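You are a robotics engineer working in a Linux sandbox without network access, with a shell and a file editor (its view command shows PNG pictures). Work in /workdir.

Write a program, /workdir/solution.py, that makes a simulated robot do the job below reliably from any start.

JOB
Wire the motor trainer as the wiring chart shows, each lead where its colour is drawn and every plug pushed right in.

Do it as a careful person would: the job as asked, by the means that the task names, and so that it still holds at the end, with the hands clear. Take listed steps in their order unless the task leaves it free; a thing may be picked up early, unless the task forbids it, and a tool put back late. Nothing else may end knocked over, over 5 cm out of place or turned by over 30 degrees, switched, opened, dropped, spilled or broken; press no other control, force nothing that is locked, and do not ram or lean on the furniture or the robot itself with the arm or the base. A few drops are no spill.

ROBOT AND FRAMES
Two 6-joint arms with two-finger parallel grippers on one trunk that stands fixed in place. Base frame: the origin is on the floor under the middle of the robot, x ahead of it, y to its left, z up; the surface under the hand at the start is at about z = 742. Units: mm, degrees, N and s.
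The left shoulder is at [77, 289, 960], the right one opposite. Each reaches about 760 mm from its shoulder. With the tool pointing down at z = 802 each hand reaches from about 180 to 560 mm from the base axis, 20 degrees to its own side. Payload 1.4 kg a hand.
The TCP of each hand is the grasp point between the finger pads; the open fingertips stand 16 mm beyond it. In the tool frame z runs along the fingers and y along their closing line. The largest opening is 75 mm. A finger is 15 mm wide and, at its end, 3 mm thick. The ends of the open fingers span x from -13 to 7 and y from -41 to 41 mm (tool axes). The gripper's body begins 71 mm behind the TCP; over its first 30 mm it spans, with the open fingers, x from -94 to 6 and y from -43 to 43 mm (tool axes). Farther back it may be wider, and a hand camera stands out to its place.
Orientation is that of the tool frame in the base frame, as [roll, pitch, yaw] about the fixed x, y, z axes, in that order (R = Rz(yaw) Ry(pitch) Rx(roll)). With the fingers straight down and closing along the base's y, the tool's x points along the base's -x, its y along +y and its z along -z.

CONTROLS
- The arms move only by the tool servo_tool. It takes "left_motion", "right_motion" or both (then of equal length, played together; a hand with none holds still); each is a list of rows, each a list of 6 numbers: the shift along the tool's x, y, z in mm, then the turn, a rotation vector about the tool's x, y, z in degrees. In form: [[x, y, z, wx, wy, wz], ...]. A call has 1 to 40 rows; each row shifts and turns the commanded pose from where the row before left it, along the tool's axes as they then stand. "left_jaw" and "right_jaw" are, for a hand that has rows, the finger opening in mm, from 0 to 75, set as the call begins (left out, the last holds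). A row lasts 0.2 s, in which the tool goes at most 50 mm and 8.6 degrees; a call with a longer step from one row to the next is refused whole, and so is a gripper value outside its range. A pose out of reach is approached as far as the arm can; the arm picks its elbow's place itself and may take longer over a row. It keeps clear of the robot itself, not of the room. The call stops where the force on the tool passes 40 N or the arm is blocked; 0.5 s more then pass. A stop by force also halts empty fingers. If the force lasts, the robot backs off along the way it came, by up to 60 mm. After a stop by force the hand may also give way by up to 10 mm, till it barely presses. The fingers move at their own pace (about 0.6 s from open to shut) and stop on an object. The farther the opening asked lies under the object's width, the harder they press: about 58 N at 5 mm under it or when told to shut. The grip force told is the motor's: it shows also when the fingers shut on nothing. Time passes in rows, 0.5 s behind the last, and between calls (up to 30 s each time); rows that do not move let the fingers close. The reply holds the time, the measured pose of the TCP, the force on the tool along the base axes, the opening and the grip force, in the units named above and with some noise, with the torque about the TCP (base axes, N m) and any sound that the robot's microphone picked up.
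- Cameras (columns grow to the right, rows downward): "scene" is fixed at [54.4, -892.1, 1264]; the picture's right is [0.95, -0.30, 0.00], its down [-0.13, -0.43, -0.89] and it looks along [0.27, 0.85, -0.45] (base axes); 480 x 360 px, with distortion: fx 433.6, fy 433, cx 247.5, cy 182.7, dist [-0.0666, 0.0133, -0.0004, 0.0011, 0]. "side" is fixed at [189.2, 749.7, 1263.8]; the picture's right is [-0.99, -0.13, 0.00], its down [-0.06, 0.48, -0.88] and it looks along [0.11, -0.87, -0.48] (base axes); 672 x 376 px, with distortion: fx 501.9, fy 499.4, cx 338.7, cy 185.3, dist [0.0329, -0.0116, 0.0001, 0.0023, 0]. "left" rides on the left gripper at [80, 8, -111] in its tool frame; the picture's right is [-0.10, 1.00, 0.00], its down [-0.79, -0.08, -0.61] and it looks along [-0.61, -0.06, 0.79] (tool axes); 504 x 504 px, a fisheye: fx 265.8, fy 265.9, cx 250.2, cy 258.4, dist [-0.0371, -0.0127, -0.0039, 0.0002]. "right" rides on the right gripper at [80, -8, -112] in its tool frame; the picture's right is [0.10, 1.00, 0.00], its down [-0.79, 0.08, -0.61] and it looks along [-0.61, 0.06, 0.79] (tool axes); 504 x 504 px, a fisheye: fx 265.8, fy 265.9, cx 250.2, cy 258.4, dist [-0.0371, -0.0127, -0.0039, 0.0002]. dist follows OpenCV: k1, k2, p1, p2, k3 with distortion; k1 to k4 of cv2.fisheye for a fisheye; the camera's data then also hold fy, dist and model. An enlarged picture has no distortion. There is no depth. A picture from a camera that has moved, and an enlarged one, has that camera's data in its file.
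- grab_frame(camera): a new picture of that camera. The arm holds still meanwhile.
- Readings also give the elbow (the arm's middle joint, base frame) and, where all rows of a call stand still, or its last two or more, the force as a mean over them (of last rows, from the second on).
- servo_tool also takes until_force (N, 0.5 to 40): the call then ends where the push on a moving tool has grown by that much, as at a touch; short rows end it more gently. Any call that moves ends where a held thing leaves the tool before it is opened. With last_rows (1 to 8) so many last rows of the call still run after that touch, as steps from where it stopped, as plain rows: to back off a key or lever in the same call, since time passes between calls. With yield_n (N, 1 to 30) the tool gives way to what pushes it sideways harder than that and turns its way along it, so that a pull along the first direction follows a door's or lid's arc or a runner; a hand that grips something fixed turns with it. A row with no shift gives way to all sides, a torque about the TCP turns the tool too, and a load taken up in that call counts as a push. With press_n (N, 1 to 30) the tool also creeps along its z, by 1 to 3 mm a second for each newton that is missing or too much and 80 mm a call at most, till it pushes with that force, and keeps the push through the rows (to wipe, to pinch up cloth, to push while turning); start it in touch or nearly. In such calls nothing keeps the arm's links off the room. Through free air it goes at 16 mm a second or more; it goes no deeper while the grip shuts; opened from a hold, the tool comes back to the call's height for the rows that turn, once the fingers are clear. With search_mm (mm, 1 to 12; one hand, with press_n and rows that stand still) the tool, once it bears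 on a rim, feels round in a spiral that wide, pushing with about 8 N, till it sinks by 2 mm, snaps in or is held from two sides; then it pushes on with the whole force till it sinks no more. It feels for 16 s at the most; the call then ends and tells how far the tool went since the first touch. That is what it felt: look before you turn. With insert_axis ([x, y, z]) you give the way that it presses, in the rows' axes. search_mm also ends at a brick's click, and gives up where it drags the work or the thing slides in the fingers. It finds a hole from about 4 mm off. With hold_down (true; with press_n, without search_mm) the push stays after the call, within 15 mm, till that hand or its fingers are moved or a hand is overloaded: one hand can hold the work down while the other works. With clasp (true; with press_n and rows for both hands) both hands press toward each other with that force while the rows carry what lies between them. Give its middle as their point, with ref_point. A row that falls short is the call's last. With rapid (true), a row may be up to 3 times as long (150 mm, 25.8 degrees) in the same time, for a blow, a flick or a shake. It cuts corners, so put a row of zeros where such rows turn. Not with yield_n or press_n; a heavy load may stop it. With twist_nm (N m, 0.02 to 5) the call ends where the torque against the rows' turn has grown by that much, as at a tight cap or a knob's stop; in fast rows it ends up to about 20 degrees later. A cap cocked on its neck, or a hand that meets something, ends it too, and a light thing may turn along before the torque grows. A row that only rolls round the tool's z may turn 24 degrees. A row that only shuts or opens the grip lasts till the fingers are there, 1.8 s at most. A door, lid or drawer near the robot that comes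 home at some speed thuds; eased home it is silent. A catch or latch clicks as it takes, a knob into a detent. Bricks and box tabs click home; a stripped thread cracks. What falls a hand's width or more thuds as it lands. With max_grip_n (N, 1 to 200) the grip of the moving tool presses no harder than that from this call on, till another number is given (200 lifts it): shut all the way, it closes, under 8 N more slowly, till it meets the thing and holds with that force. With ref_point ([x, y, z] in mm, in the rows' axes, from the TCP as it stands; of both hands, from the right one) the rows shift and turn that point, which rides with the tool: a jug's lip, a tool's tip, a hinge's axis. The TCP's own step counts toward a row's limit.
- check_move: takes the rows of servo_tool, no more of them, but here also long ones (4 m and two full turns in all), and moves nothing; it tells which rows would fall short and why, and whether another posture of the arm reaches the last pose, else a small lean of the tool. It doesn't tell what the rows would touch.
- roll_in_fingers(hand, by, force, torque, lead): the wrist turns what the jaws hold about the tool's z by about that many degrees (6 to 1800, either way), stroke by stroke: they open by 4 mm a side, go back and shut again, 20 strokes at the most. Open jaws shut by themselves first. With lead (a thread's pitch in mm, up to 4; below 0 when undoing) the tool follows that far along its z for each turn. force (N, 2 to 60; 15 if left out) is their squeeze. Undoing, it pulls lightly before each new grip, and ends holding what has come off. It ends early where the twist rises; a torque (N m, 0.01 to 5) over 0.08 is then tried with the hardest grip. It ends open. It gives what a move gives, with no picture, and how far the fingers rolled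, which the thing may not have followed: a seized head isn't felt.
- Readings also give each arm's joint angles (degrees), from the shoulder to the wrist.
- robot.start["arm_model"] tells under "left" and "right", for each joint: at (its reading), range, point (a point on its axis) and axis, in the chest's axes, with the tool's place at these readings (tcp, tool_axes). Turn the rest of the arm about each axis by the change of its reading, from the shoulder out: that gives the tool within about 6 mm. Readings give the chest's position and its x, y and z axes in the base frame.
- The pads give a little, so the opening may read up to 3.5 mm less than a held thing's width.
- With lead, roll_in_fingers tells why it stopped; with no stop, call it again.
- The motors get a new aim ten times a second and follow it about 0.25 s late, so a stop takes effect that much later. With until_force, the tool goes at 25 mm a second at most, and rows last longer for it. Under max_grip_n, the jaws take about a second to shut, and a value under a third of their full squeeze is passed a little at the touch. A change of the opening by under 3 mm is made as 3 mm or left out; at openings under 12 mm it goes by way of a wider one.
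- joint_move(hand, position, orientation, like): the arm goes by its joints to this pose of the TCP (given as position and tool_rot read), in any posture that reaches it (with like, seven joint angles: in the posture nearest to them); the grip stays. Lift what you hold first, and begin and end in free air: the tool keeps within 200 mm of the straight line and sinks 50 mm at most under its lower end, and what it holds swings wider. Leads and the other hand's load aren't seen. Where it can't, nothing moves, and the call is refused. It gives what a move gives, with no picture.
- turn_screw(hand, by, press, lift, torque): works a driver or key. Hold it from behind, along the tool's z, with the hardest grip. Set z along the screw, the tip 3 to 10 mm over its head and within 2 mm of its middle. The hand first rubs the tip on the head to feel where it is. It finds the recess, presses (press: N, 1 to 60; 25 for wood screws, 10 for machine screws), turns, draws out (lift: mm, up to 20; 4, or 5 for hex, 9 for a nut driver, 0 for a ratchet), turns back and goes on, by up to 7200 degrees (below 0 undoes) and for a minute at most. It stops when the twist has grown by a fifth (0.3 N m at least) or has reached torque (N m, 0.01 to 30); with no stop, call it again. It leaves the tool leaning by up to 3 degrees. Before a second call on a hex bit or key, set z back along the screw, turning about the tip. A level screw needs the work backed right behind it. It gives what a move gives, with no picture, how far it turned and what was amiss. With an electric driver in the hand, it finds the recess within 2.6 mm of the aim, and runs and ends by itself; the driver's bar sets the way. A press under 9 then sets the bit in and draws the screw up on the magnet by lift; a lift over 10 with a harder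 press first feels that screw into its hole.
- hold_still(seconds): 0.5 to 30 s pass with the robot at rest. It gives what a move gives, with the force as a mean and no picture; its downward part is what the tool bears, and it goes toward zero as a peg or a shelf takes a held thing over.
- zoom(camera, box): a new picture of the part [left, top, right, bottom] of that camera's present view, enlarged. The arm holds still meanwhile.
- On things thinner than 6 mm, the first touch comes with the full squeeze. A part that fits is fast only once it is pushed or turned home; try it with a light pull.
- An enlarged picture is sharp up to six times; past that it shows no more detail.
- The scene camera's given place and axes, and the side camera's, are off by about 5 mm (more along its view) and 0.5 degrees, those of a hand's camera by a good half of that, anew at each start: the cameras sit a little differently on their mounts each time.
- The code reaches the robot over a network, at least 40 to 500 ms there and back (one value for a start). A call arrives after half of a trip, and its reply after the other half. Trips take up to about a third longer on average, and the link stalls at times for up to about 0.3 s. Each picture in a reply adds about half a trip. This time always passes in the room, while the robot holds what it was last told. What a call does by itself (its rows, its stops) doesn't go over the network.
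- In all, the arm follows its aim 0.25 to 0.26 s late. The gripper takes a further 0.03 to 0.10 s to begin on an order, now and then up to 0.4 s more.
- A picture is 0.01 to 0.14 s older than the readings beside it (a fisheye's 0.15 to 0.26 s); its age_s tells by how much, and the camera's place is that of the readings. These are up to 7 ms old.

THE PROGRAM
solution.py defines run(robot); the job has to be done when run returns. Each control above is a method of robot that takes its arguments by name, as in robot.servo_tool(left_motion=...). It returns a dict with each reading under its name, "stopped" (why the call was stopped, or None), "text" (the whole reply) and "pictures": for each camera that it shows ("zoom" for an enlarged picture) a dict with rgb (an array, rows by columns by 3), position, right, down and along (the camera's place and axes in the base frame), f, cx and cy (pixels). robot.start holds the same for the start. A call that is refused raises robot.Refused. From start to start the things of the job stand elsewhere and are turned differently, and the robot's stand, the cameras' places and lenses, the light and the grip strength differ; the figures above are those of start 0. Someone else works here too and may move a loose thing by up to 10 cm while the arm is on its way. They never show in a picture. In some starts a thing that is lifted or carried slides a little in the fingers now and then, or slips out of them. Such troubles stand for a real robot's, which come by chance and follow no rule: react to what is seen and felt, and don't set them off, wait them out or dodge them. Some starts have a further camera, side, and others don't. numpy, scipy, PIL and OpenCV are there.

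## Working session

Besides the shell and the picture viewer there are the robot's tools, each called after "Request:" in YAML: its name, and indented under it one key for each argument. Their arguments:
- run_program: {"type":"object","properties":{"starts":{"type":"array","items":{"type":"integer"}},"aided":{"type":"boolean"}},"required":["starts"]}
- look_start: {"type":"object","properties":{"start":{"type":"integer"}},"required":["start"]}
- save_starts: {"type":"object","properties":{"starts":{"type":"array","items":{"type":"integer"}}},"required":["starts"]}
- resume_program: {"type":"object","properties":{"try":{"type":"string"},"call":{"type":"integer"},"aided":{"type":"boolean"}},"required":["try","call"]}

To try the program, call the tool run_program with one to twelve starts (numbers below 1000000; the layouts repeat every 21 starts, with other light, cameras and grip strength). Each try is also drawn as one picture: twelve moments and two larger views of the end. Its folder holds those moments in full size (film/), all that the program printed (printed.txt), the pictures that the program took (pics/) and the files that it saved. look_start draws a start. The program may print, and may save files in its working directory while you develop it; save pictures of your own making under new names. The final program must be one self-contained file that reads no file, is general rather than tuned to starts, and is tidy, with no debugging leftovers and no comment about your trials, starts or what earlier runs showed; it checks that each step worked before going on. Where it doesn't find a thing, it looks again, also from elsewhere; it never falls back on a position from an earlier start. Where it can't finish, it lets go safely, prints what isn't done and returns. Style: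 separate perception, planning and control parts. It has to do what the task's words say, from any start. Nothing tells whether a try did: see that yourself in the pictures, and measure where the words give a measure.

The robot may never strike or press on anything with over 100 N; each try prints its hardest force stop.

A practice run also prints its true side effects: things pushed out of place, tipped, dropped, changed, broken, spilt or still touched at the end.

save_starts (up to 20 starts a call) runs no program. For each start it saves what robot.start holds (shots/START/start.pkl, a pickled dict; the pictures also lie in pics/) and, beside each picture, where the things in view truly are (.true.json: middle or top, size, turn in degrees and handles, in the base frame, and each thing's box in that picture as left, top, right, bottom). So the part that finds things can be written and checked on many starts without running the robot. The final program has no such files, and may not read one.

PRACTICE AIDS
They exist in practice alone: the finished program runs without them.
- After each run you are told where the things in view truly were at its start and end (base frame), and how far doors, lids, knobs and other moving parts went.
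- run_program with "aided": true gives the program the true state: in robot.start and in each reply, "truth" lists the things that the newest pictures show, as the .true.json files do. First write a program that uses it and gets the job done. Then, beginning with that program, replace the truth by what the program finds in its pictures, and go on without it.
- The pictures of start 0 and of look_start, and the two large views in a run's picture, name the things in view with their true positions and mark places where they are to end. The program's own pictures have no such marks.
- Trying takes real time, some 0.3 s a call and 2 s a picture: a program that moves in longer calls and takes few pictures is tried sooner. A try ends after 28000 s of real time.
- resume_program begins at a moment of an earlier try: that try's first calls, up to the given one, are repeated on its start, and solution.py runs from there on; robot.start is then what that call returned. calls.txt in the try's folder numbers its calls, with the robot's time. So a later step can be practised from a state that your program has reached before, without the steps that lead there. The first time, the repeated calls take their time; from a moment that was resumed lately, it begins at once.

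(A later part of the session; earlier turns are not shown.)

```bash
cd /workdir && wc -l src/*.py && cat src/z_job.py
```

```text
   222 src/a_geometry.py
   303 src/b_panel.py
    65 src/c_chart.py
   355 src/d_plugs.py
   146 src/h_room.py
   284 src/i_plans.py
   111 src/m_arm.py
   301 src/n_skills.py
   163 src/y_search.py
   231 src/z_job.py
  2181 total


# ---------------------------------------------------------------------------------------------
# The job
# ---------------------------------------------------------------------------------------------

class Job(Bench):
    """Wires lead after lead, then checks the whole panel and mends what is amiss."""

    def __init__(self, robot):
        super().__init__(robot)
        self.proud = {}   # the rise of the plugs that are in their sockets but not home
        self.grasps = []  # the poses in which the present plug was tried in vain
        self.shifts = 0   # how often it was laid down anew
        self.regrips = {socket: [] for socket in range(len(SOCKETS))}  # the ways faced to unplug a plug
        self.setbacks = 0

    def errand(self, name, colour, sockets, trail):
        """The errand for the socket that is nearest to a hand's side and in its reach, or None."""
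        for socket in sorted(sockets, key=lambda socket: HANDS[name] * SOCKETS[socket, 0]):
            errand = Errand(colour, socket, self.tether(colour), trail)
            errand.swing = plan_swing(self.room, name, errand)
            if errand.swing is not None:
                return errand
        return None

    def plug_in(self, colour):
        """Takes one loose plug of a colour to a socket, or first to where it can be handled."""
        plugs = self.find_plugs(colour, (0, 35, -35)[self.setbacks % 3])
        if not plugs:
            raise OutOfSight(f"no loose {colour} plug is in sight")
        names, plans = self.hands_for(plugs[0][:3, 3]), []
        for name, handicap in zip(names, (0, 3)):
            if all(plan.grasp.cost > 6 for plan in plans):
                plans += self.plan_picks(name, plugs, colour, handicap)
        if not plans or min(plan.grasp.cost for plan in plans) > 12 + 4 * self.shifts:
            second = self.tether(colour) is not None
            if self.shift(names, plugs, colour, 6 if second else 40):
                return
            if not plans or (second and not self.shifts):
                self.shifts += 1
                raise OutOfReach(f"the {colour} plug can't be reached")
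        plan = min(plans, key=lambda plan: plan.cost)
        note("  grasp", plan.hand, plan.plug[:3, 3], "jaw", plan.grasp.jaw, "swing", plan.grasp.swing, "cost", plan.grasp.cost, "facing", azimuth(plan.grasp.pose[:3, 1]) - 90)  #dev
        hand = self.use(plan.hand)
        self.grasps.append(plan.grasp.pose)
        hand.pick(plan.grasp, plan.plug, colour)
        checkpoint(self, "picked", colour)  #dev
        if plan.errand.tether is None and any(
                self.room.elbow_room(plug[:3, 3]) < 45 or not any(plug is other.plug for other in plans)
                for plug in plugs if plug is not plan.plug):
            hand.tow(plan.errand, self.other_plugs(colour))
        self.seat(hand, plan.errand)

    def plan_picks(self, name, plugs, colour, handicap):
        """A hand's ways to take some plugs. The one in the tighter spot is better taken first."""
        plans = []
        for plug in plugs:
            errand = self.errand(name, colour, self.open_sockets(colour), apply(plug, [0, 0, -60]))
            grasp = errand and plan_grasp(self.room, name, plug, errand, self.grasps)
            if grasp:
                cost = handicap + grasp.cost + min(self.room.elbow_room(plug[:3, 3]), 110) / 6
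                plans.append(Pick(name, plug, grasp, errand, cost))
        return plans

    def shift(self, names, plugs, colour, most_cost):
        """Lays one of some awkwardly lying plugs down anew; tells whether there was a fair way to."""
        for name, plug in itertools.product(names, plugs):
            plan = plan_shift(self.room, name, plug, self.tether(colour), self.other_plugs(colour), self.grasps)
            if plan and plan[0].cost < most_cost:
                hand, (grasp, T) = self.use(name), plan
                note("TURN", name, grasp.swing, grasp.cost, "to", T[:3, 3])  #dev
                self.grasps.append(grasp.pose)
                self.shifts += 1
                hand.pick(grasp, plug, colour)
                hand.lay_down(T, self.tether(colour))
                self.last_seen[colour] = [T @ held_plug(grasp.swing)]
                return True
        return False

    def seat(self, hand, errand):
        """Swings the held plug pin-down, finds its socket with it and pushes it in."""
        missed, pivots = [], 0
        while len(missed) < 2 and pivots < 4:
            if plan_facing(self.room, hand.hand, errand, hand.plug) is None:
                hand.pivot(errand)
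            facing = hand.present(errand, missed)
            if facing is None:
                pivots += 1
                continue
            checkpoint(self, "present", errand.colour, errand.socket)  #dev
            mouth = hand.find_socket(errand, facing)
            if mouth is None:
                missed.append(facing)
            elif self.drive_home(hand, mouth, errand):
                self.grasps, self.shifts = [], 0
                return
            errand.retries += 1
        raise Setback("the pin doesn't find its socket")

    def drive_home(self, hand, mouth, errand):
        """Pushes a plug in and tells whether it was left there. One that doesn't snap in is lifted out again."""
        socket, colour = errand.socket, errand.colour
        self.room.plugged[socket], self.proud[socket] = colour, 3.0
        hand.push_home(mouth, PUSHES[:5 + errand.retries])
        if not hand.snapped and errand.retries < 4:
            note("UNPLUG")  #dev
            self.pull_out(hand, mouth, socket)
            return False
        hand.let_go()
        rise, shows = hand.inspect(hand.picture(), socket, colour)
        note("  SEATED", colour, socket, "snap", hand.snapped, "rise", rise, shows, true_rise(self.room.socket(socket)))  #dev
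        if hand.snapped and (rise is None or rise < HOME_TOLERANCE):
            del self.proud[socket]
        return True

    def pull_out(self, hand, mouth, socket):
        self.proud[socket] = 3.0
        hand.pull_out(mouth)
        del self.room.plugged[socket], self.proud[socket]

    def unplug(self, socket):
        """Takes a plug out of its socket; gives the hand that holds it and the errand to seat it again."""
        colour = self.room.plugged.pop(socket)
        try:
            errands = {name: self.errand(name, colour, [socket],
                                         apply(self.calibration.panel, [-300 * HANDS[name], 0, 0]))
                       for name in self.hands_for(self.room.socket(socket))}
            name = next((name for name in errands if errands[name]), None)
            if name is None:
                raise Setback("the socket is out of reach")
            hand, errand = self.use(name), errands[name]
            mouth = hand.take_standing(errand, self.proud.get(socket, 0.0), self.regrips[socket])
        finally:
            self.room.plugged[socket] = colour
        hand.origin = plan_resting(self.room, name, errand.tether, self.other_plugs(colour))
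        self.pull_out(hand, mouth, socket)
        return hand, errand

    def reseat(self, socket):
        """Seats a plug anew that stands out of its socket, as it does with a cable caught under it."""
        note("REPIVOT")  #dev
        hand, errand = self.unplug(socket)
        errand.retries = len(self.regrips[socket])
        self.seat(hand, errand)

    def draw_out(self, colour):
        """Unplugs a lead's seated end, tows its loose end into the open, and seats the first one again."""
        socket, = set(self.wiring[colour]) & set(self.room.plugged)
        hand, errand = self.unplug(socket)
        self.last_seen[colour] = []
        hand.tow(errand, self.other_plugs(colour))
        self.seat(hand, errand)

    def check(self, expected):
        """Brings what is known of some sockets up to date with what the pictures show."""
        for socket, rise in self.review(expected).items():
            self.room.plugged.pop(socket, None)
            self.proud.pop(socket, None)
            if rise is not None:
                self.room.plugged[socket] = expected[socket]
                if rise > HOME_TOLERANCE:
                    self.proud[socket] = rise

    def attempt(self, step, *arguments, colour=None):
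        """Runs a step. After a setback it empties the hands and gives the setback."""
        try:
            step(*arguments)
        except (Setback, ValueError, cv2.error) as trouble:
            self.setbacks += 1
            setback(self, trouble)  #dev
            for hand in self.hands.values():
                hand.empty(self.tether(colour))
            return trouble
        return None

    def mend(self, sockets):
        """Seats anew those plugs in doubt that a look from several sides doesn't show to be home."""
        doubtful = {socket: self.room.plugged[socket] for socket in sockets if socket in self.proud}
        self.attempt(self.check, doubtful)
        for socket, colour in doubtful.items():
            if socket in self.proud:
                self.attempt(self.reseat, socket, colour=colour)

    def wire_lead(self, colour):
        """Seats a lead's plugs. A second plug that can't be had where it lies is drawn into the open."""
        failures = 0
        for _ in range(7):
            sockets = self.open_sockets(colour)
            if not sockets:
                return
            checkpoint(self, "plug", colour)  #dev
            trouble = self.attempt(self.plug_in, colour, colour=colour)
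            failures = failures + 1 if trouble else 0
            if isinstance(trouble, OutOfSight):
                self.attempt(self.check, dict.fromkeys(sockets, colour))
            if len(sockets) == len(self.open_sockets(colour)) == 1 and (isinstance(trouble, OutOfReach) or failures > 1):
                checkpoint(self, "draw", colour)  #dev
                self.attempt(self.draw_out, colour)
                failures, sockets = 0, self.wiring[colour]
            self.mend(sockets)

    def wire(self):
        for _ in range(4):
            for colour in self.wiring:
                self.wire_lead(colour)
            checkpoint(self, "review")  #dev
            self.attempt(self.check, dict(self.room.plugged))
            if not self.undone():
                return
            self.mend(self.proud)

    def undone(self):
        if not self.wiring:
            return ["the chart wasn't read, and nothing is wired"]
        return [f"the {colour} plug is not {'right ' * (socket in self.proud)}in {SOCKET_NAMES[socket]}"
                for colour, sockets in self.wiring.items() for socket in sockets
                if socket in self.proud or socket not in self.room.plugged]


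def run(robot):
    job = Job(robot)
    for _ in range(2):
        if not job.wiring or not all(hand.sightings for hand in job.hands.values()):
            job.attempt(job.survey)
    job.wire()
    for hand in job.hands.values():
        job.attempt(hand.park)
    note("GIVEUP", job.undone()) if job.undone() else note("DONE")  #dev
    for fault in job.undone():
        print("Not done:", fault)
```

```bash
cd /workdir && cat src/n_skills.py
```

```text
# ---------------------------------------------------------------------------------------------
# Control: what a hand does with a plug
# ---------------------------------------------------------------------------------------------

FIRM_GRIP, LOOSE_GRIP = 200, 4
FULL_HOLD = 10.55  # the pads shut farther on a plug that they hold only by a corner
PUSHES = [(16, 0), (17, 0.5), (17, 0.9), (20, 0.9), (23, 0.9), (26, 0.9), (30, 0.6), (34, 0)]  # N, rocking N m
TAUT_LEAD = 10.0  # the pull at which a carrying move ends
CROSSING_HEIGHT = PANEL_Z + 185  # over the loops of the seated leads


class Hand(Arm):
    """An arm that travels round things, and picks, pivots and seats plugs."""

    def __init__(self, robot, room, hand):
        super().__init__(robot, room, hand)
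        self.plug = None    # the held plug's pose in the tool frame
        self.origin = None  # a pose in which it can be put back on the table
        self.in_socket = False

    def travel(self, goal, height=CROSSING_HEIGHT, jaw=None, **options):
        """Rises, crosses and comes down. The fingers open only once they are out of the cables."""
        way = self.room.route(self.hand, self.pose, goal, max(self.gap, jaw or 0), height)
        if way is None:
            raise Setback("there is no free way")
        if jaw is not None and jaw > self.gap + 10 and self.pose[2, 3] < CROSSING_HEIGHT - 50:
            self.go(way.pop(0), **options)
        self.go(*way, jaw=jaw, **options)

    def carry(self, goal, tether, low=False):
        """Travels with a plug; away from its lead's seated end, only as long as the lead is slack."""
        away = tether is not None and norm(goal[:3, 3] - tether) > max(150, norm(self.pose[:3, 3] - tether) + 20)
        heights = goal[2, 3] if low else [carrying_height(self.room, T[:3, 3], tether) for T in (self.pose, goal)]
        self.travel(goal, heights, mm=20, **({"until_force": TAUT_LEAD} if away else {}))

    def stays_off_trainer(self, goal):
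        return self.room.distance(np.linspace(self.pose[:3, 3], goal[:3, 3], 12)).min() > 25

    def park(self):
        if norm(self.pose[:3, 3] - parking_pose(self.hand)[:3, 3]) > 40:
            self.travel(parking_pose(self.hand))

    def look(self, target, **view):
        """A picture of a target, or None if there is no way to get one."""
        T = plan_view(self.room, self.hand, target, **view)
        if T is None or self.room.route(self.hand, self.pose, T, 75, CROSSING_HEIGHT) is None:
            return None
        self.travel(T, jaw=75)
        return self.picture()

    def sighted_pose(self):
        """The tool's true pose as a new picture shows it, and that picture."""
        wide = self.picture()
        return wide.pose @ inverse(self.calibration.mount[self.hand]), wide

    def check_hold(self):
        if not 8.5 < self.gap < 15:
            raise Setback("the plug isn't between the fingers")

    def last_look(self, grasp, plug, colour):
        """How far a plug lies from where it was seen. Its cable may hide it from one place."""
        shows = False
        for aside in ([0, 0, 0], [0, 12, -12], [0, -12, -12]):
            self.go(grasp.hover @ pose(np.eye(3), aside)) if any(aside) else self.travel(grasp.hover, jaw=grasp.jaw)
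            close = self.close_up(self.picture(), plug[:3, 3], 35)
            fit = find_plug_near(close, plug, colour)
            note("  hover", pose_step(inverse(plug) @ fit.plug), fit.body, presence(close, plug, colour))  #dev
            if fit.body >= 0.55:
                return fit.plug[:3, 3] - plug[:3, 3]
            shows |= presence(close, plug, colour) > 0.2
        if not shows:
            raise Setback("the plug isn't where it was seen")
        return np.zeros(3)

    def pick(self, grasp, plug, colour):
        T = shifted(grasp.pose, self.last_look(grasp, plug, colour))
        self.go(shifted(T, 14 * UP), mm=10)
        self.descend(T, PINCH, (8, 3, -2))
        note("  down", apply(self.pose, PINCH) - apply(T, PINCH), self.force)  #dev
        self.grip(0, LOOSE_GRIP, rows=10)
        if self.gap > 13.3:
            note("  reshut", self.gap)  #dev
            self.play([shifted(self.command, 3 * UP)] * 4, jaw=min(self.gap + 7, 75))
        self.grip(0, FIRM_GRIP, rows=3)
        note("  shut", apply(self.pose, PINCH) - apply(T, PINCH), self.gap, self.squeeze)  #dev
        if self.gap < FULL_HOLD:  #dev
            self.close_up(self.picture(), apply(self.pose, PINCH), 40)  #dev
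        if 7 < self.gap < FULL_HOLD:
            self.grip(RELEASE_JAW, rows=3)
            self.play([shifted(self.command, 3 * plug[:3, 2] - 2.5 * UP)] * 2)
            self.grip(0, LOOSE_GRIP, rows=10)
            self.grip(0, FIRM_GRIP, rows=3)
            note("  REGRIP", apply(self.pose, PINCH) - apply(T, PINCH), self.gap)  #dev
        self.plug = held_plug(grasp.swing)
        self.check_hold()
        self.origin = T
        self.go(shifted(T, 45 * UP), mm=12)
        self.check_hold()

    def lay_down(self, T, tether):
        self.carry(shifted(T, 25 * UP), tether)
        self.go(T, mm=6)
        self.let_go()

    def let_go(self):
        self.grip(max(RELEASE_JAW, min(self.gap + 10, 75)), rows=3)
        self.plug, self.origin, self.in_socket = None, None, False
        self.go(self.room.above(self.hand, self.pose, self.pose[2, 3] + 45, RELEASE_JAW), mm=12)

    def empty(self, tether):
        """Puts a held plug back where it was picked up; one that is in a socket stays there."""
        with contextlib.suppress(Setback):
            if self.origin is not None and not self.in_socket:
                self.grip(0, FIRM_GRIP, rows=2)
                self.check_hold()
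                place = apply(self.origin, PINCH) - PLUG_RADIUS * UP
                self.lay_down(laying_pose(self.origin[:3, :3], self.plug, place), tether)
        with contextlib.suppress(Setback):
            if self.plug is not None:
                self.let_go()

    def tow(self, errand, others):
        """Lifts the held plug's lead off the table, and lays its other end down in the open."""
        way = plan_towing(self.room, self.hand, self.pose, errand, others)
        note("TOW", way and apply(inverse(self.calibration.panel), way[0][:3, 3]), way and way[0][:3, 3])  #dev
        if way:
            errand.trail = np.r_[way[0][:2, 3], TABLE_Z + PLUG_RADIUS]
            self.travel(way[0], way[0][2, 3], mm=20, until_force=TAUT_LEAD + 4)
            self.play([self.command] * 10)
            self.picture()  #dev
            self.go(*way[1:], mm=10)
            self.check_hold()

    def pressing(self, goal, force, moment=(0, 0, 0)):
        """The command that sets the joints so far past a goal that the plug's tip pushes with a force."""
        read = self.calibration.reading_for(self.hand, goal)
        q, force = joints_for(self.hand, read), read[:3, :3] @ goal[:3, :3].T @ force
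        return forward(self.hand, q + joint_give(self.hand, q, apply(self.plug, TIP), force, moment))

    def press(self, goal, force, rocking=0.0):
        """Pushes with the plug; a moment that rocks it all round frees a pin that binds askew."""
        commands = blend(self.hand, self.command, self.pressing(goal, force), 4, 3)
        if rocking:
            commands += [self.pressing(goal, force, rocking * heading(a)) for a in range(0, 361, 40)] + commands[-1:]
        return self.play(commands + commands[-1:])

    def pivot(self, errand):
        """Swings the held plug pin-down against a wall of the trainer, in a loose grip."""
        plan = plan_pivot(self.room, self.hand, self.pose, self.plug, errand)
        if plan is None:
            raise Setback("no wall is in reach")
        note("PIVOT", swing_of(self.plug), "to", errand.swing, apply(inverse(self.calibration.panel), plan.away[:3, 3]))  #dev
        self.carry(plan.near[0], errand.tether, low=self.stays_off_trainer(plan.near[0]))
        self.go(plan.near[1], mm=10)
        self.grip(0, LOOSE_GRIP, rows=2)
        note("  loose", self.gap, self.squeeze)  #dev
        push = 1.5
        for stage in plan.along:
            for _ in range(3):
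                self.check_hold()
                self.press(stage, push * plan.inward)
                lag = (apply(stage, PINCH) - apply(self.pose, PINCH)) @ plan.inward
                note("    push", push, "lag", lag, pose_step(inverse(stage) @ self.pose), self.force)  #dev
                push = np.clip(push + 0.18 * lag, 0, 4.5 if lag < 6 else 7)
                if lag < 3:
                    break
        self.grip(0, FIRM_GRIP, rows=3)
        self.go(plan.away, mm=8)
        self.check_hold()
        short = np.sign(errand.swing - swing_of(self.plug)) * np.clip(1.6 * lag, -5, 50)
        self.plug = held_plug(errand.swing - short, slide_of(self.plug))

    def present(self, errand, tried):
        """Brings the held plug over its socket and measures how it sits.

        Gives the way to face, or None if the plug has to be swung again. Where a picture leaves a
        doubt, another is taken against another background.
        """
        context(socket=errand.socket, colour=errand.colour, hand=self.hand, calibration=self.calibration)  #dev
        pictures, tried = [], list(tried)
        for enough in (0.8, 0.7, 0.55):
            facing = plan_facing(self.room, self.hand, errand, self.plug, tried)
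            if facing is None:
                return None
            T = shifted(seating_pose(self.room, errand.socket, facing, self.plug), (PIN_LENGTH + 18) * UP)
            self.carry(shifted(T, errand.sidestep(facing)), errand.tether, low=bool(pictures))
            self.check_hold()
            tool, wide = self.sighted_pose()
            pictures.append(self.close_up(wide, apply(tool @ self.plug, [0, 0, 12]), 30).in_frame(tool))
            dump("held", pictures[-1], tool, self.plug)  #dev
            plug, sure = find_held_plug(pictures, errand.colour)
            note("  holds", swing_of(plug), "for", swing_of(self.plug), "facing", facing, apply(inverse(plug), PINCH), "sure", sure)  #dev
            if sure >= enough:
                self.plug = plug
                if swing_of(plug) > SEATING_SWINGS[0] and can_seat(self.room, self.hand, errand.socket, facing, plug):
                    return facing
            elif swing_of(plug) < 0 and len(pictures) > 1:
                self.plug = held_plug(-45, slide_of(self.plug))
                return None
            else:
                tried.append(facing)
        if sure < enough:
            raise Setback("the plug can't be made out in the fingers")
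        return None

    def find_socket(self, errand, facing):
        """Feels for the socket with the pin; gives the pose that has the tip at its mouth, or None."""
        self.snapped, astray, aside = False, 0, errand.sidestep(facing)
        for ahead in (0, 0, 1.2, -1.2, 2.4, -2.4):
            self.check_hold()
            tip = apply(self.plug, TIP)
            aim = shifted(seating_pose(self.room, errand.socket, facing, self.plug),
                          ahead * heading(facing) + PIN_LENGTH * UP)
            self.go(shifted(aim, aside + 13 * UP), mm=8, degrees=3)
            tool, _ = self.sighted_pose()
            note("  line", ahead, pose_step(inverse(self.pose) @ tool))  #dev
            mouth = aim @ inverse(tool) @ self.pose
            self.descend(shifted(mouth, aside), tip, (8, 5))
            self.descend(mouth, tip, (5, 5, 4, 2.5, 0, -3.5) if aside.any() else (2.5, 0, -3.5))
            self.press(shifted(mouth, -7 * UP), -4 * UP)
            if self.depth(mouth) > 2.5:
                self.press(shifted(mouth, -14 * UP), -10 * UP)
                if self.depth(mouth) > 6.5 or self.snapped:
                    self.in_socket = True
                    return mouth
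            astray += not self.learn_from_miss(errand.socket)
            self.go(shifted(mouth, 8 * UP), mm=6)
            aside = np.zeros(3)
            if astray == 2:
                break
        return None

    def learn_from_miss(self, socket):
        """Corrects the held plug's distance from the camera, as its tip now rests on the panel.

        Tells whether the arm got near the socket at all.
        """
        tool, wide = self.sighted_pose()
        tip = apply(tool @ self.plug, TIP)
        note("  MISSED", apply(inverse(self.calibration.panel), tip) - SOCKETS[socket])  #dev
        dump("miss", self.close_up(wide, apply(tool @ self.plug, [0, 0, 14]), 28).in_frame(tool), tool, self.plug)  #dev
        sight, too_low = tip - wide.pose[:3, 3], PANEL_Z + 0.6 - tip[2]
        near = norm((tip - self.room.socket(socket))[:2]) < 5
        if near and abs(too_low) < 4:
            self.plug = inverse(tool) @ shifted(tool @ self.plug, np.clip(0.6 * too_low, -1.5, 1.5) * sight / sight[2])
        return near

    def depth(self, mouth):
        """How far the plug's tip is under the panel."""
        tip = apply(self.plug, TIP)
        note("    tip", apply(self.pose, tip) - apply(mouth, tip), self.force, (joints_for(self.hand, self.command) - joints_for(self.hand, self.read)).round(), self.reply.get("heard"))  #dev
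        return (apply(mouth, tip) - apply(self.pose, tip))[2]

    def push_home(self, mouth, pushes):
        """Pushes harder and harder till the plug is heard to snap in, and eases off."""
        home = shifted(mouth, -PIN_LENGTH * UP)
        push = push_direction(self.hand, home, self.plug)
        note("    lean", push)  #dev
        for force, rocking in pushes:
            played = self.press(home, force * push, rocking)
            self.depth(mouth)  #dev
            if played and self.snapped:
                self.press(home, (force + 2) * push)
            if self.snapped or not played:
                break
        self.press(self.pose, 0 * UP)

    def take_standing(self, errand, rise, tried):
        """Grips a plug that stands in a socket, facing a new way; gives the pose that has its tip at the mouth."""
        plug = held_plug(errand.swing)
        facing = plan_facing(self.room, self.hand, errand, plug, tried)
        if facing is None:
            raise Setback("the socket is out of reach")
        tried.append(facing)
        self.travel(shifted(seating_pose(self.room, errand.socket, facing, plug), (rise + 32) * UP), jaw=RELEASE_JAW)
        tool, _ = self.sighted_pose()
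        home = seating_pose(self.room, errand.socket, facing, plug) @ inverse(tool) @ self.pose
        self.descend(home, PINCH, rise + np.array([22, 12, 5, 0]))
        self.grip(0, FIRM_GRIP, rows=5)
        self.plug, self.in_socket = plug, True
        self.check_hold()
        return shifted(home, PIN_LENGTH * UP)

    def pull_out(self, mouth):
        """Draws the gripped plug straight out of its socket, rocking it as it goes."""
        for force in (7, 10, 13, 16, 20, 25, 32):
            self.press(self.pose, force * UP, 0.5)
            self.check_hold()
            if self.depth(mouth) < PIN_LENGTH - 8:
                break
        self.go(shifted(mouth, 25 * UP), mm=6)
        self.check_hold()
        self.in_socket = False

    def inspect(self, wide, socket, colour):
        """From a picture just taken: how far a plug stands out, or None, and whether it shows at all."""
        close = self.close_up(wide, self.room.socket(socket) + 17 * UP, 30).in_frame(self.calibration.panel)
        dump("rise", close, socket, colour)  #dev
        return measure_rise(close, socket, colour), presence(close, standing_plug(socket, 3), colour) > 0.4
```

```bash
cd /workdir && cat src/i_plans.py src/h_room.py
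```

```text
# ---------------------------------------------------------------------------------------------
# Planning: views, grasps, pivots and insertions
# ---------------------------------------------------------------------------------------------

GRASP_JAW, HOLD_JAW, RELEASE_JAW = 28.0, 12.0, 26.0
LEAD_REACH = 195.0   # the farthest that a held plug is taken from its lead's other socket
PIVOT_DEPTH = 18.0   # of the pin's tip under the wall's top edge
PIVOT_SLANT = 18.0   # of the plug at the wall, with only its pin touching
PIVOT_LOSS = {1: 7.0, -1: 10.0}  # of a swing that is raised or lowered, as the pads spring back
SEATING_SWINGS = (5.0, 45.0)
SWING_COSTS = {-72: 4.5, -50: 1, -42: 1, -20: 4, 50: 4, 68: 3.5, 80: 2.5, 88: 2.5, 96: 4.5}


@dataclass
class Errand:
    """One plug's way into a socket.

    tether is the place of its lead's other plug once that is seated, trail a place toward which
    its cable trails, swing the way in which it is best held, and retries how often it has failed
    to go home.
    """
    colour: str
    socket: int
    tether: np.ndarray
    trail: np.ndarray
    swing: float = None
    retries: int = 0

    def sidestep(self, facing):
        """Where the plug comes down. A retry begins beside the socket, to pass a cable that arches over it."""
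        return 20.0 * bool(self.retries) * heading(facing + (270, 0, 90, 180)[self.retries % 4])


def cheapest(options, is_possible):
    """The first possible plan of (cost, plan) pairs, by rising cost."""
    return next((plan for _, plan in sorted(options, key=lambda o: o[0]) if is_possible(plan)), None)


def outward(hand, place):
    return azimuth(place - shoulder(hand))


def plan_view(room, hand, target, facing=None, steepness=22, distance=280):
    """A pose that sees a target about as asked, or as near to that as the room allows."""
    facing = outward(hand, target) if facing is None else facing
    options = [(abs(turn) / 30 + abs(lean) / 10 + farther / 50,
                viewpoint(room.calibration, hand, target, facing + turn, steepness + lean, distance + farther))
               for turn in (0, -30, 30, -60, 60, -90, 90) for lean in (0, -10, -20, -30, 10, 20, 30)
               for farther in (0, 40, 80)]

    def over_cables(T):
        near = any(norm(T[:2, 3] - room.socket(socket)[:2]) < 150 for socket in room.plugged)
        return T[2, 3] > PANEL_Z + (145 if near else 70)

    return cheapest(options, lambda T: over_cables(T) and room.reaches(hand, T, 6) and room.clearance(hand, T, 75) > 22)


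@dataclass
class Grasp:
    """The tool's pose and opening round a plug, and the swing with which it will be held."""
    pose: np.ndarray
    jaw: float
    swing: float
    cost: float

    @property
    def hover(self):
        return shifted(self.pose, 35 * UP)


@dataclass
class Pick:
    """Which hand takes which plug, how and where to."""
    hand: str
    plug: np.ndarray
    grasp: Grasp
    errand: Errand
    cost: float


def grasps_of(plug, tried):
    """Grasps across a plug's rear half; the shutting fingers square a plug that lies askew."""
    tried = [T for T in tried if norm(T[:3, 3] - plug[:3, 3]) < 35]
    slope = max(0.0, -plug[2, 2] - 0.1)  # a rear end that its cable holds up sinks under the hand
    for turn, tilt, spin in itertools.product(np.arange(0, 360, 7.5), range(42, -25, -6), range(-21, 22, 7)):
        R = rot_z(azimuth(plug[:3, 2]) + turn) @ rot_x(spin) @ rot_y(180 - tilt)
        axis = plug[:3, 2] @ R
        askew = abs(axis[1])
        if askew < 0.8:
            behind = PINCH_BEHIND_MIDDLE - 1 + min(3.0, 2.5 * (axis[0] > 0) + 6 * slope)
            place = apply(plug, [0, 0, 10 * askew - behind]) + UP * (9 * abs(sin(spin)) - min(2.5, 12 * slope))
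            cost = (askew * 5) ** 2 + (spin / 9) ** 2 + abs(tilt - 30) / 100 + max(0, -tilt) / 8
            cost += sum(max(0, 4 - 8 * np.linalg.norm(R - T[:3, :3])) for T in tried)
            for narrower in (0, 7):
                yield Grasp(pose(R, place - R @ PINCH), GRASP_JAW - narrower + 22 * askew,
                            atan2(axis[0], axis[2]), cost + narrower / 3)


def can_grasp(room, hand, grasp):
    return all(room.clearance(hand, T, grasp.jaw) > 4 and room.reaches(hand, T) for T in (grasp.pose, grasp.hover))


def plan_grasp(room, hand, plug, errand, tried):
    """A grasp in which the plug can be seated, or from which it can be swung pin-down."""

    @functools.cache
    def leads_on(swing):
        return bool(plan_facing(room, hand, errand, held_plug(swing)) is not None
                    or plan_pivot(room, hand, plug, held_plug(swing), errand))

    grasps = [grasp for grasp in grasps_of(plug, tried) if min(SWING_COSTS) < grasp.swing < max(SWING_COSTS)]
    for grasp in grasps:
        grasp.cost += np.interp(grasp.swing, list(SWING_COSTS), list(SWING_COSTS.values()))
    return cheapest([(grasp.cost, grasp) for grasp in grasps],
                    lambda grasp: can_grasp(room, hand, grasp) and leads_on(4 * round(grasp.swing / 4)))


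def crowding(room, T, camera, target):
    """A cost for standing plugs and their cables being near the hand or in its line of sight."""
    if not room.plugged:
        return 0.0
    local = inverse(room.calibration.panel) @ T
    posts = np.array([SOCKETS[s] + z * UP for s in room.plugged for z in (10, 30, 50, 70)])
    eye, target = apply(local, camera[:3, 3]), apply(inverse(room.calibration.panel), target)
    sight = target + np.linspace(0, 0.8, 16)[:, None] * (eye - target)
    balls = np.vstack([FINGER_BALLS, BODY_BALLS])
    near = (norm(apply(local, balls[:, :3])[:, None] - posts) - balls[:, 3:]).min()
    return max(0.0, 22 - norm(sight[:, None] - posts).min()) / 4 + max(0.0, 32 - near) / 8


def seating_pose(room, socket, facing, plug):
    """The tool's pose that holds a plug upright and home in a socket."""
    home = apply(room.calibration.panel, standing_plug(socket)[:3, 3])
    return pose(rot_z(facing) @ rot_y(180), home) @ inverse(plug)


def can_seat(room, hand, socket, facing, plug):
    T = seating_pose(room, socket, facing, plug)
    return all(room.clearance(hand, U, RELEASE_JAW) > 5 and room.reaches(hand, U)
               for U in (T, shifted(T, 45 * UP)))


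def seating_options(room, hand, errand, plug):
    """(cost, facing) pairs. The wrist should bear the push, and the cable not hide the plug."""
    place = room.socket(errand.socket)
    for facing in outward(hand, place) + np.arange(-100, 101, 10):
        T = seating_pose(room, errand.socket, facing, plug)
        q = joints_for(hand, T)
        give = joint_give(hand, q, apply(plug, TIP), -25 * UP)
        aside = abs(wrap(facing - azimuth(place - errand.trail)))
        yield (norm(give[3:]) / 6 + max(0, 15 - joint_margin(q)) / 3 + max(0, 15 - joint_margin(q + give)) / 3
               + crowding(room, T, room.calibration.mount[hand], place)
               + max(0, 45 - aside) / 12 + max(0, aside - 80) / 40), facing


def plan_facing(room, hand, errand, plug, tried=()):
    """The best way to face while a held plug is seated, away from the ways already tried."""
    if not SEATING_SWINGS[0] < swing_of(plug) < SEATING_SWINGS[1]:
        return None
    options = [(cost + sum(max(0, 30 - abs(facing - other)) / 5 for other in tried), facing)
               for cost, facing in seating_options(room, hand, errand, plug)]
    return cheapest(options, lambda facing: can_seat(room, hand, errand.socket, facing, plug))


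def plan_swing(room, hand, errand):
    """The swing with which a plug is best held for a socket, with some leeway if possible."""
    options = [(cost + abs(swing - 20) / 8 + (6 - leeway), (facing, swing, leeway))
               for swing in range(12, 41, 4) for cost, facing in seating_options(room, hand, errand, held_plug(swing))
               for leeway in (6, 3, 0)]
    plan = cheapest(options, lambda p: all(can_seat(room, hand, errand.socket, p[0], held_plug(p[1] + off))
                                           for off in (-p[2], p[2] / 2)))
    return None if plan is None else plan[1]


def push_direction(hand, T, plug):
    """Straight down, or leant as little as the soft wrist needs to bear the push."""
    q, tip = joints_for(hand, T), apply(plug, TIP)
    return min((lean * heading(a) - UP for lean in (0, 0.1, 0.2) for a in range(0, 360, 30)),
               key=lambda push: max(7, *np.abs(joint_give(hand, q, tip, 20 * push)[3:])) + 5 * norm(push[:2]))


@dataclass
class Pivot:
    """Poses that lead up to a wall, press the pin on it while the hand tilts, and back off."""
    inward: np.ndarray
    near: list
    along: list
    away: np.ndarray


def pivot_at(wall, inward, plug, wanted):
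    """The hand faces the wall to raise a plug's swing, and backs against it to lower it."""
    swing, lever = swing_of(plug), norm(apply(plug, TIP) - PINCH)
    sense = 1 if wanted > swing else -1

    def at(slant, tilt, back=0.0):
        pinch = wall - heading(inward) * (lever * sin(slant) + 2 + back) + UP * lever * cos(slant)
        return hand_pose(pinch, inward + 90 - 90 * sense, tilt, 0, PINCH)

    last = wanted + sense * (PIVOT_SLANT + PIVOT_LOSS[sense])
    slant = min(np.clip(abs(swing - 6) - 18, 42, 54), abs(last - swing))
    first = swing + sense * slant
    return Pivot(heading(inward), [shifted(at(slant, first, 18), 25 * UP), at(slant, first, 5)],
                 [at(PIVOT_SLANT, tilt) for tilt in np.linspace(first, last, 4)],
                 shifted(at(PIVOT_SLANT, last, 14), 12 * UP))


def plan_pivot(room, hand, start, plug, errand):
    """The poses for a pivot at the handiest free stretch of the trainer's walls."""
    panel, (half_x, half_y) = room.calibration.panel, PANEL_HALF
    sites = [([side * half_x, y], [-side, 0]) for side in (-1, 1) for y in range(-80, 81, 10)]
    sites += [([x, -half_y], [0, 1]) for x in range(-125, 126, 25)]
    options = []
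    for (spot, inward), skew in itertools.product(sites, (0, -12, 12, -24, 24)):
        wall = apply(panel, [*spot, -PIVOT_DEPTH])
        span = 0 if errand.tether is None else norm(wall - errand.tether)
        if span < LEAD_REACH:
            pivot = pivot_at(wall, azimuth(panel[:3, :2] @ inward) + skew, plug, errand.swing)
            near = min([norm(SOCKETS[s, :2] - spot) for s in room.plugged], default=60)
            turn = wrap(azimuth(pivot.away[:3, 1]) - azimuth(start[:3, 1]))
            way = norm(wall - start[:3, 3]) + norm(wall - room.socket(errand.socket))
            options.append((way / 60 + abs(skew) / 8 + max(0, 60 - near) / 8 + abs(turn) / 45
                            + 3 * inward[1] + max(0, span - 120) / 25, pivot))
    return cheapest(options, lambda pivot: all(
        room.clearance(hand, T, HOLD_JAW) > 5 and room.reaches(hand, T, 6)
        for T in (pivot.along[0], pivot.along[-1], *pivot.near, pivot.away)))


def laying_pose(R, plug, place):
    """The tool's pose, turned as R, that sets a held plug down on a place."""
    T = pose(R, place - R @ PINCH)
    lowest = min(apply(T @ plug, TIP)[2] - 2, *apply(T, [[7, 0, 16], [-5, 0, 16]])[:, 2])
    return shifted(T, (place[2] + 1 - lowest) * UP)


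def open_places(room, hand, others):
    """(cost, place) pairs for laying a plug down on a hand's side, apart from other plugs."""
    for x, y in itertools.product((200, 230, 260, 290), range(-90, 91, 30)):
        place = apply(room.calibration.panel, [-HANDS[hand] * x, y, TABLE_Z - PANEL_Z])
        near = min([norm(other[:3, 3] - place) for other in others], default=70)
        yield max(0, 70 - near) / 12 + max(0, 130 - room.elbow_room(place)) / 15 + abs(place[0] - 370) / 100, place


def plan_shift(room, hand, plug, tether, others, tried):
    """A grasp and a laying pose that take a plug from a tight spot out into the open."""
    grasp = cheapest([(grasp.cost, grasp) for grasp in grasps_of(plug, tried)],
                     lambda grasp: can_grasp(room, hand, grasp))
    options = []
    for cost, place in open_places(room, hand, others) if grasp else ():
        if norm(place - plug[:3, 3]) > 40 and (tether is None or norm(place - tether) < LEAD_REACH + 55):
            astray = azimuth(grasp.pose[:3, :3] @ held_plug(grasp.swing)[:3, 2]) - outward(hand, place)
            options += [(cost + abs(turn) / 90 + max(0, abs(wrap(astray + turn)) - 50) / 20,
                         laying_pose(rot_z(turn) @ grasp.pose[:3, :3], held_plug(grasp.swing), place))
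                        for turn in range(-120, 121, 30)]
    T = cheapest(options, lambda T: room.clearance(hand, T, GRASP_JAW) > 6 and room.reaches(hand, T, 4))
    return None if T is None else (grasp, T)


def plan_towing(room, hand, T, errand, others):
    """Poses from which a lead hangs free by its held plug, and then trails its other end down in the open."""
    socket, options = room.socket(errand.socket), []
    for (cost, place), turn, tilt in itertools.product(open_places(room, hand, others), range(-90, 91, 30), (0, 20, 40)):
        way = [hand_pose(np.r_[(place + share * (socket - place))[:2], TABLE_Z + height], outward(hand, place) + turn, tilt)
               for share, height in ((0, LEAD_LENGTH + 20), (0, LEAD_LENGTH - 30), (0.6, 220))]
        options.append((cost + norm(rot_vector(T[:3, :3].T @ way[0][:3, :3])) / 60, way))
    return cheapest(options, lambda way: all(room.reaches(hand, T, 8) and room.clearance(hand, T, HOLD_JAW) > 20
                                             for T in way))


def plan_resting(room, hand, tether, others):
    """A pose in the open where a plug can be left if its errand fails."""
    options = [(cost + (0 if tether is None else max(0, norm(place - tether) - LEAD_REACH) / 10),
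                hand_pose(place + PLUG_RADIUS * UP, outward(hand, place), 30, 0, PINCH))
               for cost, place in open_places(room, hand, others)]
    return cheapest(options, lambda T: room.clearance(hand, T, GRASP_JAW) > 6 and room.reaches(hand, T, 4))


def carrying_height(room, place, tether):
    """How high a plug is carried: over the other cables as far as its own lead allows."""
    if tether is None:
        return PANEL_Z + (150 if room.over_panel(place) else 100)
    return PANEL_Z + np.clip(30 + np.sqrt(max(0, 175 ** 2 - norm((place - tether)[:2]) ** 2)), 100, 160)


# ---------------------------------------------------------------------------------------------
# Planning: free space and paths
# ---------------------------------------------------------------------------------------------

# Balls that fill the hand, in the tool frame: x, y, z, radius. A finger's y counts from its pad.
FINGER_BALLS = np.array([[5, 1.5, 14, 2], [-3, 1.5, 14, 2], [-11, 3, 4, 3], [2, 5, -5, 5],
                         [-27, 5, -12, 5], [-42, 7, -27, 7], [-2, 10, -40, 10], [-57, 9, -42, 9]])
BODY_BALLS = np.array([[x, y, z, r] for x, z, r in ((-85, -62, 10), (-84, -84, 10), (-4, -84, 10))
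                       for y in (-33, 0, 33)]
                      + [[-44, -20, -92, 24], [-44, 20, -92, 24], [-44, 0, -130, 36],
                         [85, 0, -118, 22], [40, 0, -128, 15]], float)


def box_distance(points, low, high):
    beyond = np.maximum(np.asarray(low) - points, points - np.asarray(high))
    return norm(np.maximum(beyond, 0)) + np.minimum(beyond.max(-1), 0)


def blend(hand, start, goal, mm, degrees):
    """Poses along a straight leg, with the wrist's joints turning evenly."""
    q0, q1 = joints_for(hand, start), joints_for(hand, goal)
    shift = goal[:3, 3] - start[:3, 3]
    turn = max(np.abs(q1 - q0)[3:].max(), norm(rot_vector(start[:3, :3].T @ goal[:3, :3])))
    count = int(max(1, np.ceil(norm(shift) / mm), np.ceil(turn / degrees)))
    while True:
        poses = [pose(forward(hand, q0 + share * (q1 - q0))[:3, :3], start[:3, 3] + share * shift)
                 for share in np.arange(1, count) / count] + [goal]
        if all(norm(rot_vector(a[:3, :3].T @ b[:3, :3])) < 8.4 for a, b in zip([start] + poses, poses)):
            return poses
        count += 1 + count // 4


def path(hand, poses, mm, degrees):
    return [T for a, b in zip(poses, poses[1:]) for T in blend(hand, a, b, mm, degrees)]


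class Room:
    """What the hands have to keep clear of."""

    MOUNT = ([-300, -470, 825], [178, 470, 900])
    SHOULDER = ([0, 220, 825], [140, 380, 1030])
    MOTOR = ([78, -12, 0], [120, 72, 38])
    CHART = ([-222, -190, -100], [222, 165, 10])
    WALL_BEHIND_CHART = 37.0
    EDGE_BEFORE_CHART = 340.0

    def __init__(self, calibration):
        self.calibration = calibration
        self.plugged = {}
        self.chart = None

    def chart_pose(self):
        """As measured, or else about where a chart behind the trainer would stand."""
        if self.chart is not None:
            return self.chart
        return pose(CHART_TURN, self.calibration.panel[:3, 3] + [165, -20, 135])

    def socket(self, index):
        return apply(self.calibration.panel, SOCKETS[index])

    def distance(self, points, may_touch=0.0):
        """From points to the nearest thing; may_touch is added for the table and the panel."""
        local = apply(inverse(self.calibration.panel), points)
        raised = local + np.multiply.outer(may_touch, UP)
        on_chart = apply(inverse(self.chart_pose()), points)
        distances = [raised[:, 2] + PANEL_Z - TABLE_Z,
                     box_distance(raised, [*-PANEL_HALF, -100], [*PANEL_HALF, 0]),
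                     box_distance(local, *self.MOTOR), box_distance(points, *self.MOUNT),
                     box_distance(on_chart, *self.CHART),
                     self.chart_pose()[0, 3] + self.WALL_BEHIND_CHART - points[:, 0]]
        for socket in self.plugged:
            distances.append(box_distance(local - SOCKETS[socket], [0, 0, 0], [0, 0, 40]) - 6)
        return np.min(distances, 0)

    def over_panel(self, place):
        return (np.abs(apply(inverse(self.calibration.panel), place)[:2]) < PANEL_HALF + 10).all()

    def on_table(self, place):
        """Whether a place lies over the part of the table where a lead can have got to."""
        ahead = place[0] - self.chart_pose()[0, 3]
        return -self.EDGE_BEFORE_CHART - 10 < ahead < 50 and abs(place[1] - self.calibration.panel[1, 3]) < 480

    def elbow_room(self, place):
        """How far a place on the table lies from its edge and from what stands round it."""
        local = apply(inverse(self.calibration.panel), place)
        chart = self.chart_pose()[:2, 3]
        return min(box_distance(local[:2], -PANEL_HALF, PANEL_HALF) + 30, place[0] - self.MOUNT[1][0],
                   box_distance(place[:2] - chart, [-35, self.CHART[0][0]], [99, self.CHART[1][0]]),
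                   chart[0] + self.WALL_BEHIND_CHART - place[0], place[0] - chart[0] + self.EDGE_BEFORE_CHART + 30)

    def clearance(self, hand, T, jaw):
        """How far the arm stays from everything; the fingertips may reach down to a surface."""
        _, joints, axes = chain(hand, joints_for(hand, T))
        finger = FINGER_BALLS + [0, jaw / 2, 0, 0]
        balls = np.vstack([finger, finger * [1, -1, 1, 1], BODY_BALLS])
        points = np.vstack([apply(T, balls[:, :3]), joints[3], joints[4], joints[2:4].mean(0),
                            joints[4] + 65 * HANDS[hand] * axes[4]])
        radii = np.r_[balls[:, 3], 45, 42, 40, 42]
        may_touch = np.where(np.arange(len(points)) < 2 * len(finger), 12.0, 0.0)
        to_shoulder = box_distance(points[:len(balls)] * [1, HANDS[hand], 1], *self.SHOULDER) - balls[:, 3]
        return min((self.distance(points, may_touch) - radii).min(), to_shoulder.min())

    def reaches(self, hand, T, margin=3.0):
        return joint_margin(joints_for(hand, self.calibration.reading_for(hand, T))) > margin

    def slack(self, hand, poses, jaw):
        """The least of clearance and joint margin along a path through poses."""
        return min(min(self.clearance(hand, T, jaw), joint_margin(joints_for(hand, T)) + 8)
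                   for T in path(hand, poses, 25, 8))

    def above(self, hand, T, height, jaw):
        """A pose over another at a height, drawn toward open space where it has to be."""
        lifted = shifted(T, UP * max(0.0, height - T[2, 3]))
        open_space = np.array([330.0, 0.6 * lifted[1, 3], lifted[2, 3]])
        options = [eased(hand, shifted(lifted, unit(open_space - lifted[:3, 3]) * d)) for d in range(0, 141, 20)]
        return max(options, key=lambda T: min(self.clearance(hand, T, jaw), 25,
                                              joint_margin(joints_for(hand, T)) + 20))

    def route(self, hand, start, goal, jaw, height):
        """Poses that lead from start to goal, crossing at a height, or one for each end, or over it."""
        wanted = min(12.0, self.clearance(hand, start, jaw), self.clearance(hand, goal, jaw)) - 3
        routes = []
        for higher in (0, 40, 90):
            first, last = np.broadcast_to(height, 2) + higher
            poses = [self.above(hand, start, first, jaw), self.above(hand, goal, last, jaw), goal]
            middle = hand_pose(np.array([340.0, (start[1, 3] + goal[1, 3]) / 2, max(first, last) + 20]), 0, 15)
            for way in (poses, [poses[0], middle, *poses[1:]]):
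                routes.append((self.slack(hand, [start, *way], jaw), way))
                if routes[-1][0] > min(wanted, 7):
                    return way
        slack, way = max(routes, key=lambda route: route[0])
        note("  tight route", slack, wanted)  #dev
        return way if slack > min(wanted, 0) else None


def parking_pose(hand):
    return hand_pose(np.array([270.0, 420.0 * HANDS[hand], 1000.0]), 0)


def viewpoint(calibration, hand, target, facing, steepness, distance):
    """The pose from which the hand's camera sees a target clear of the fingers."""
    ahead = 12
    point = calibration.mount[hand][:3, 3] + distance * np.array([-sin(ahead), 0, cos(ahead)])
    return hand_pose(target, facing, steepness - ahead, 0, point)
```

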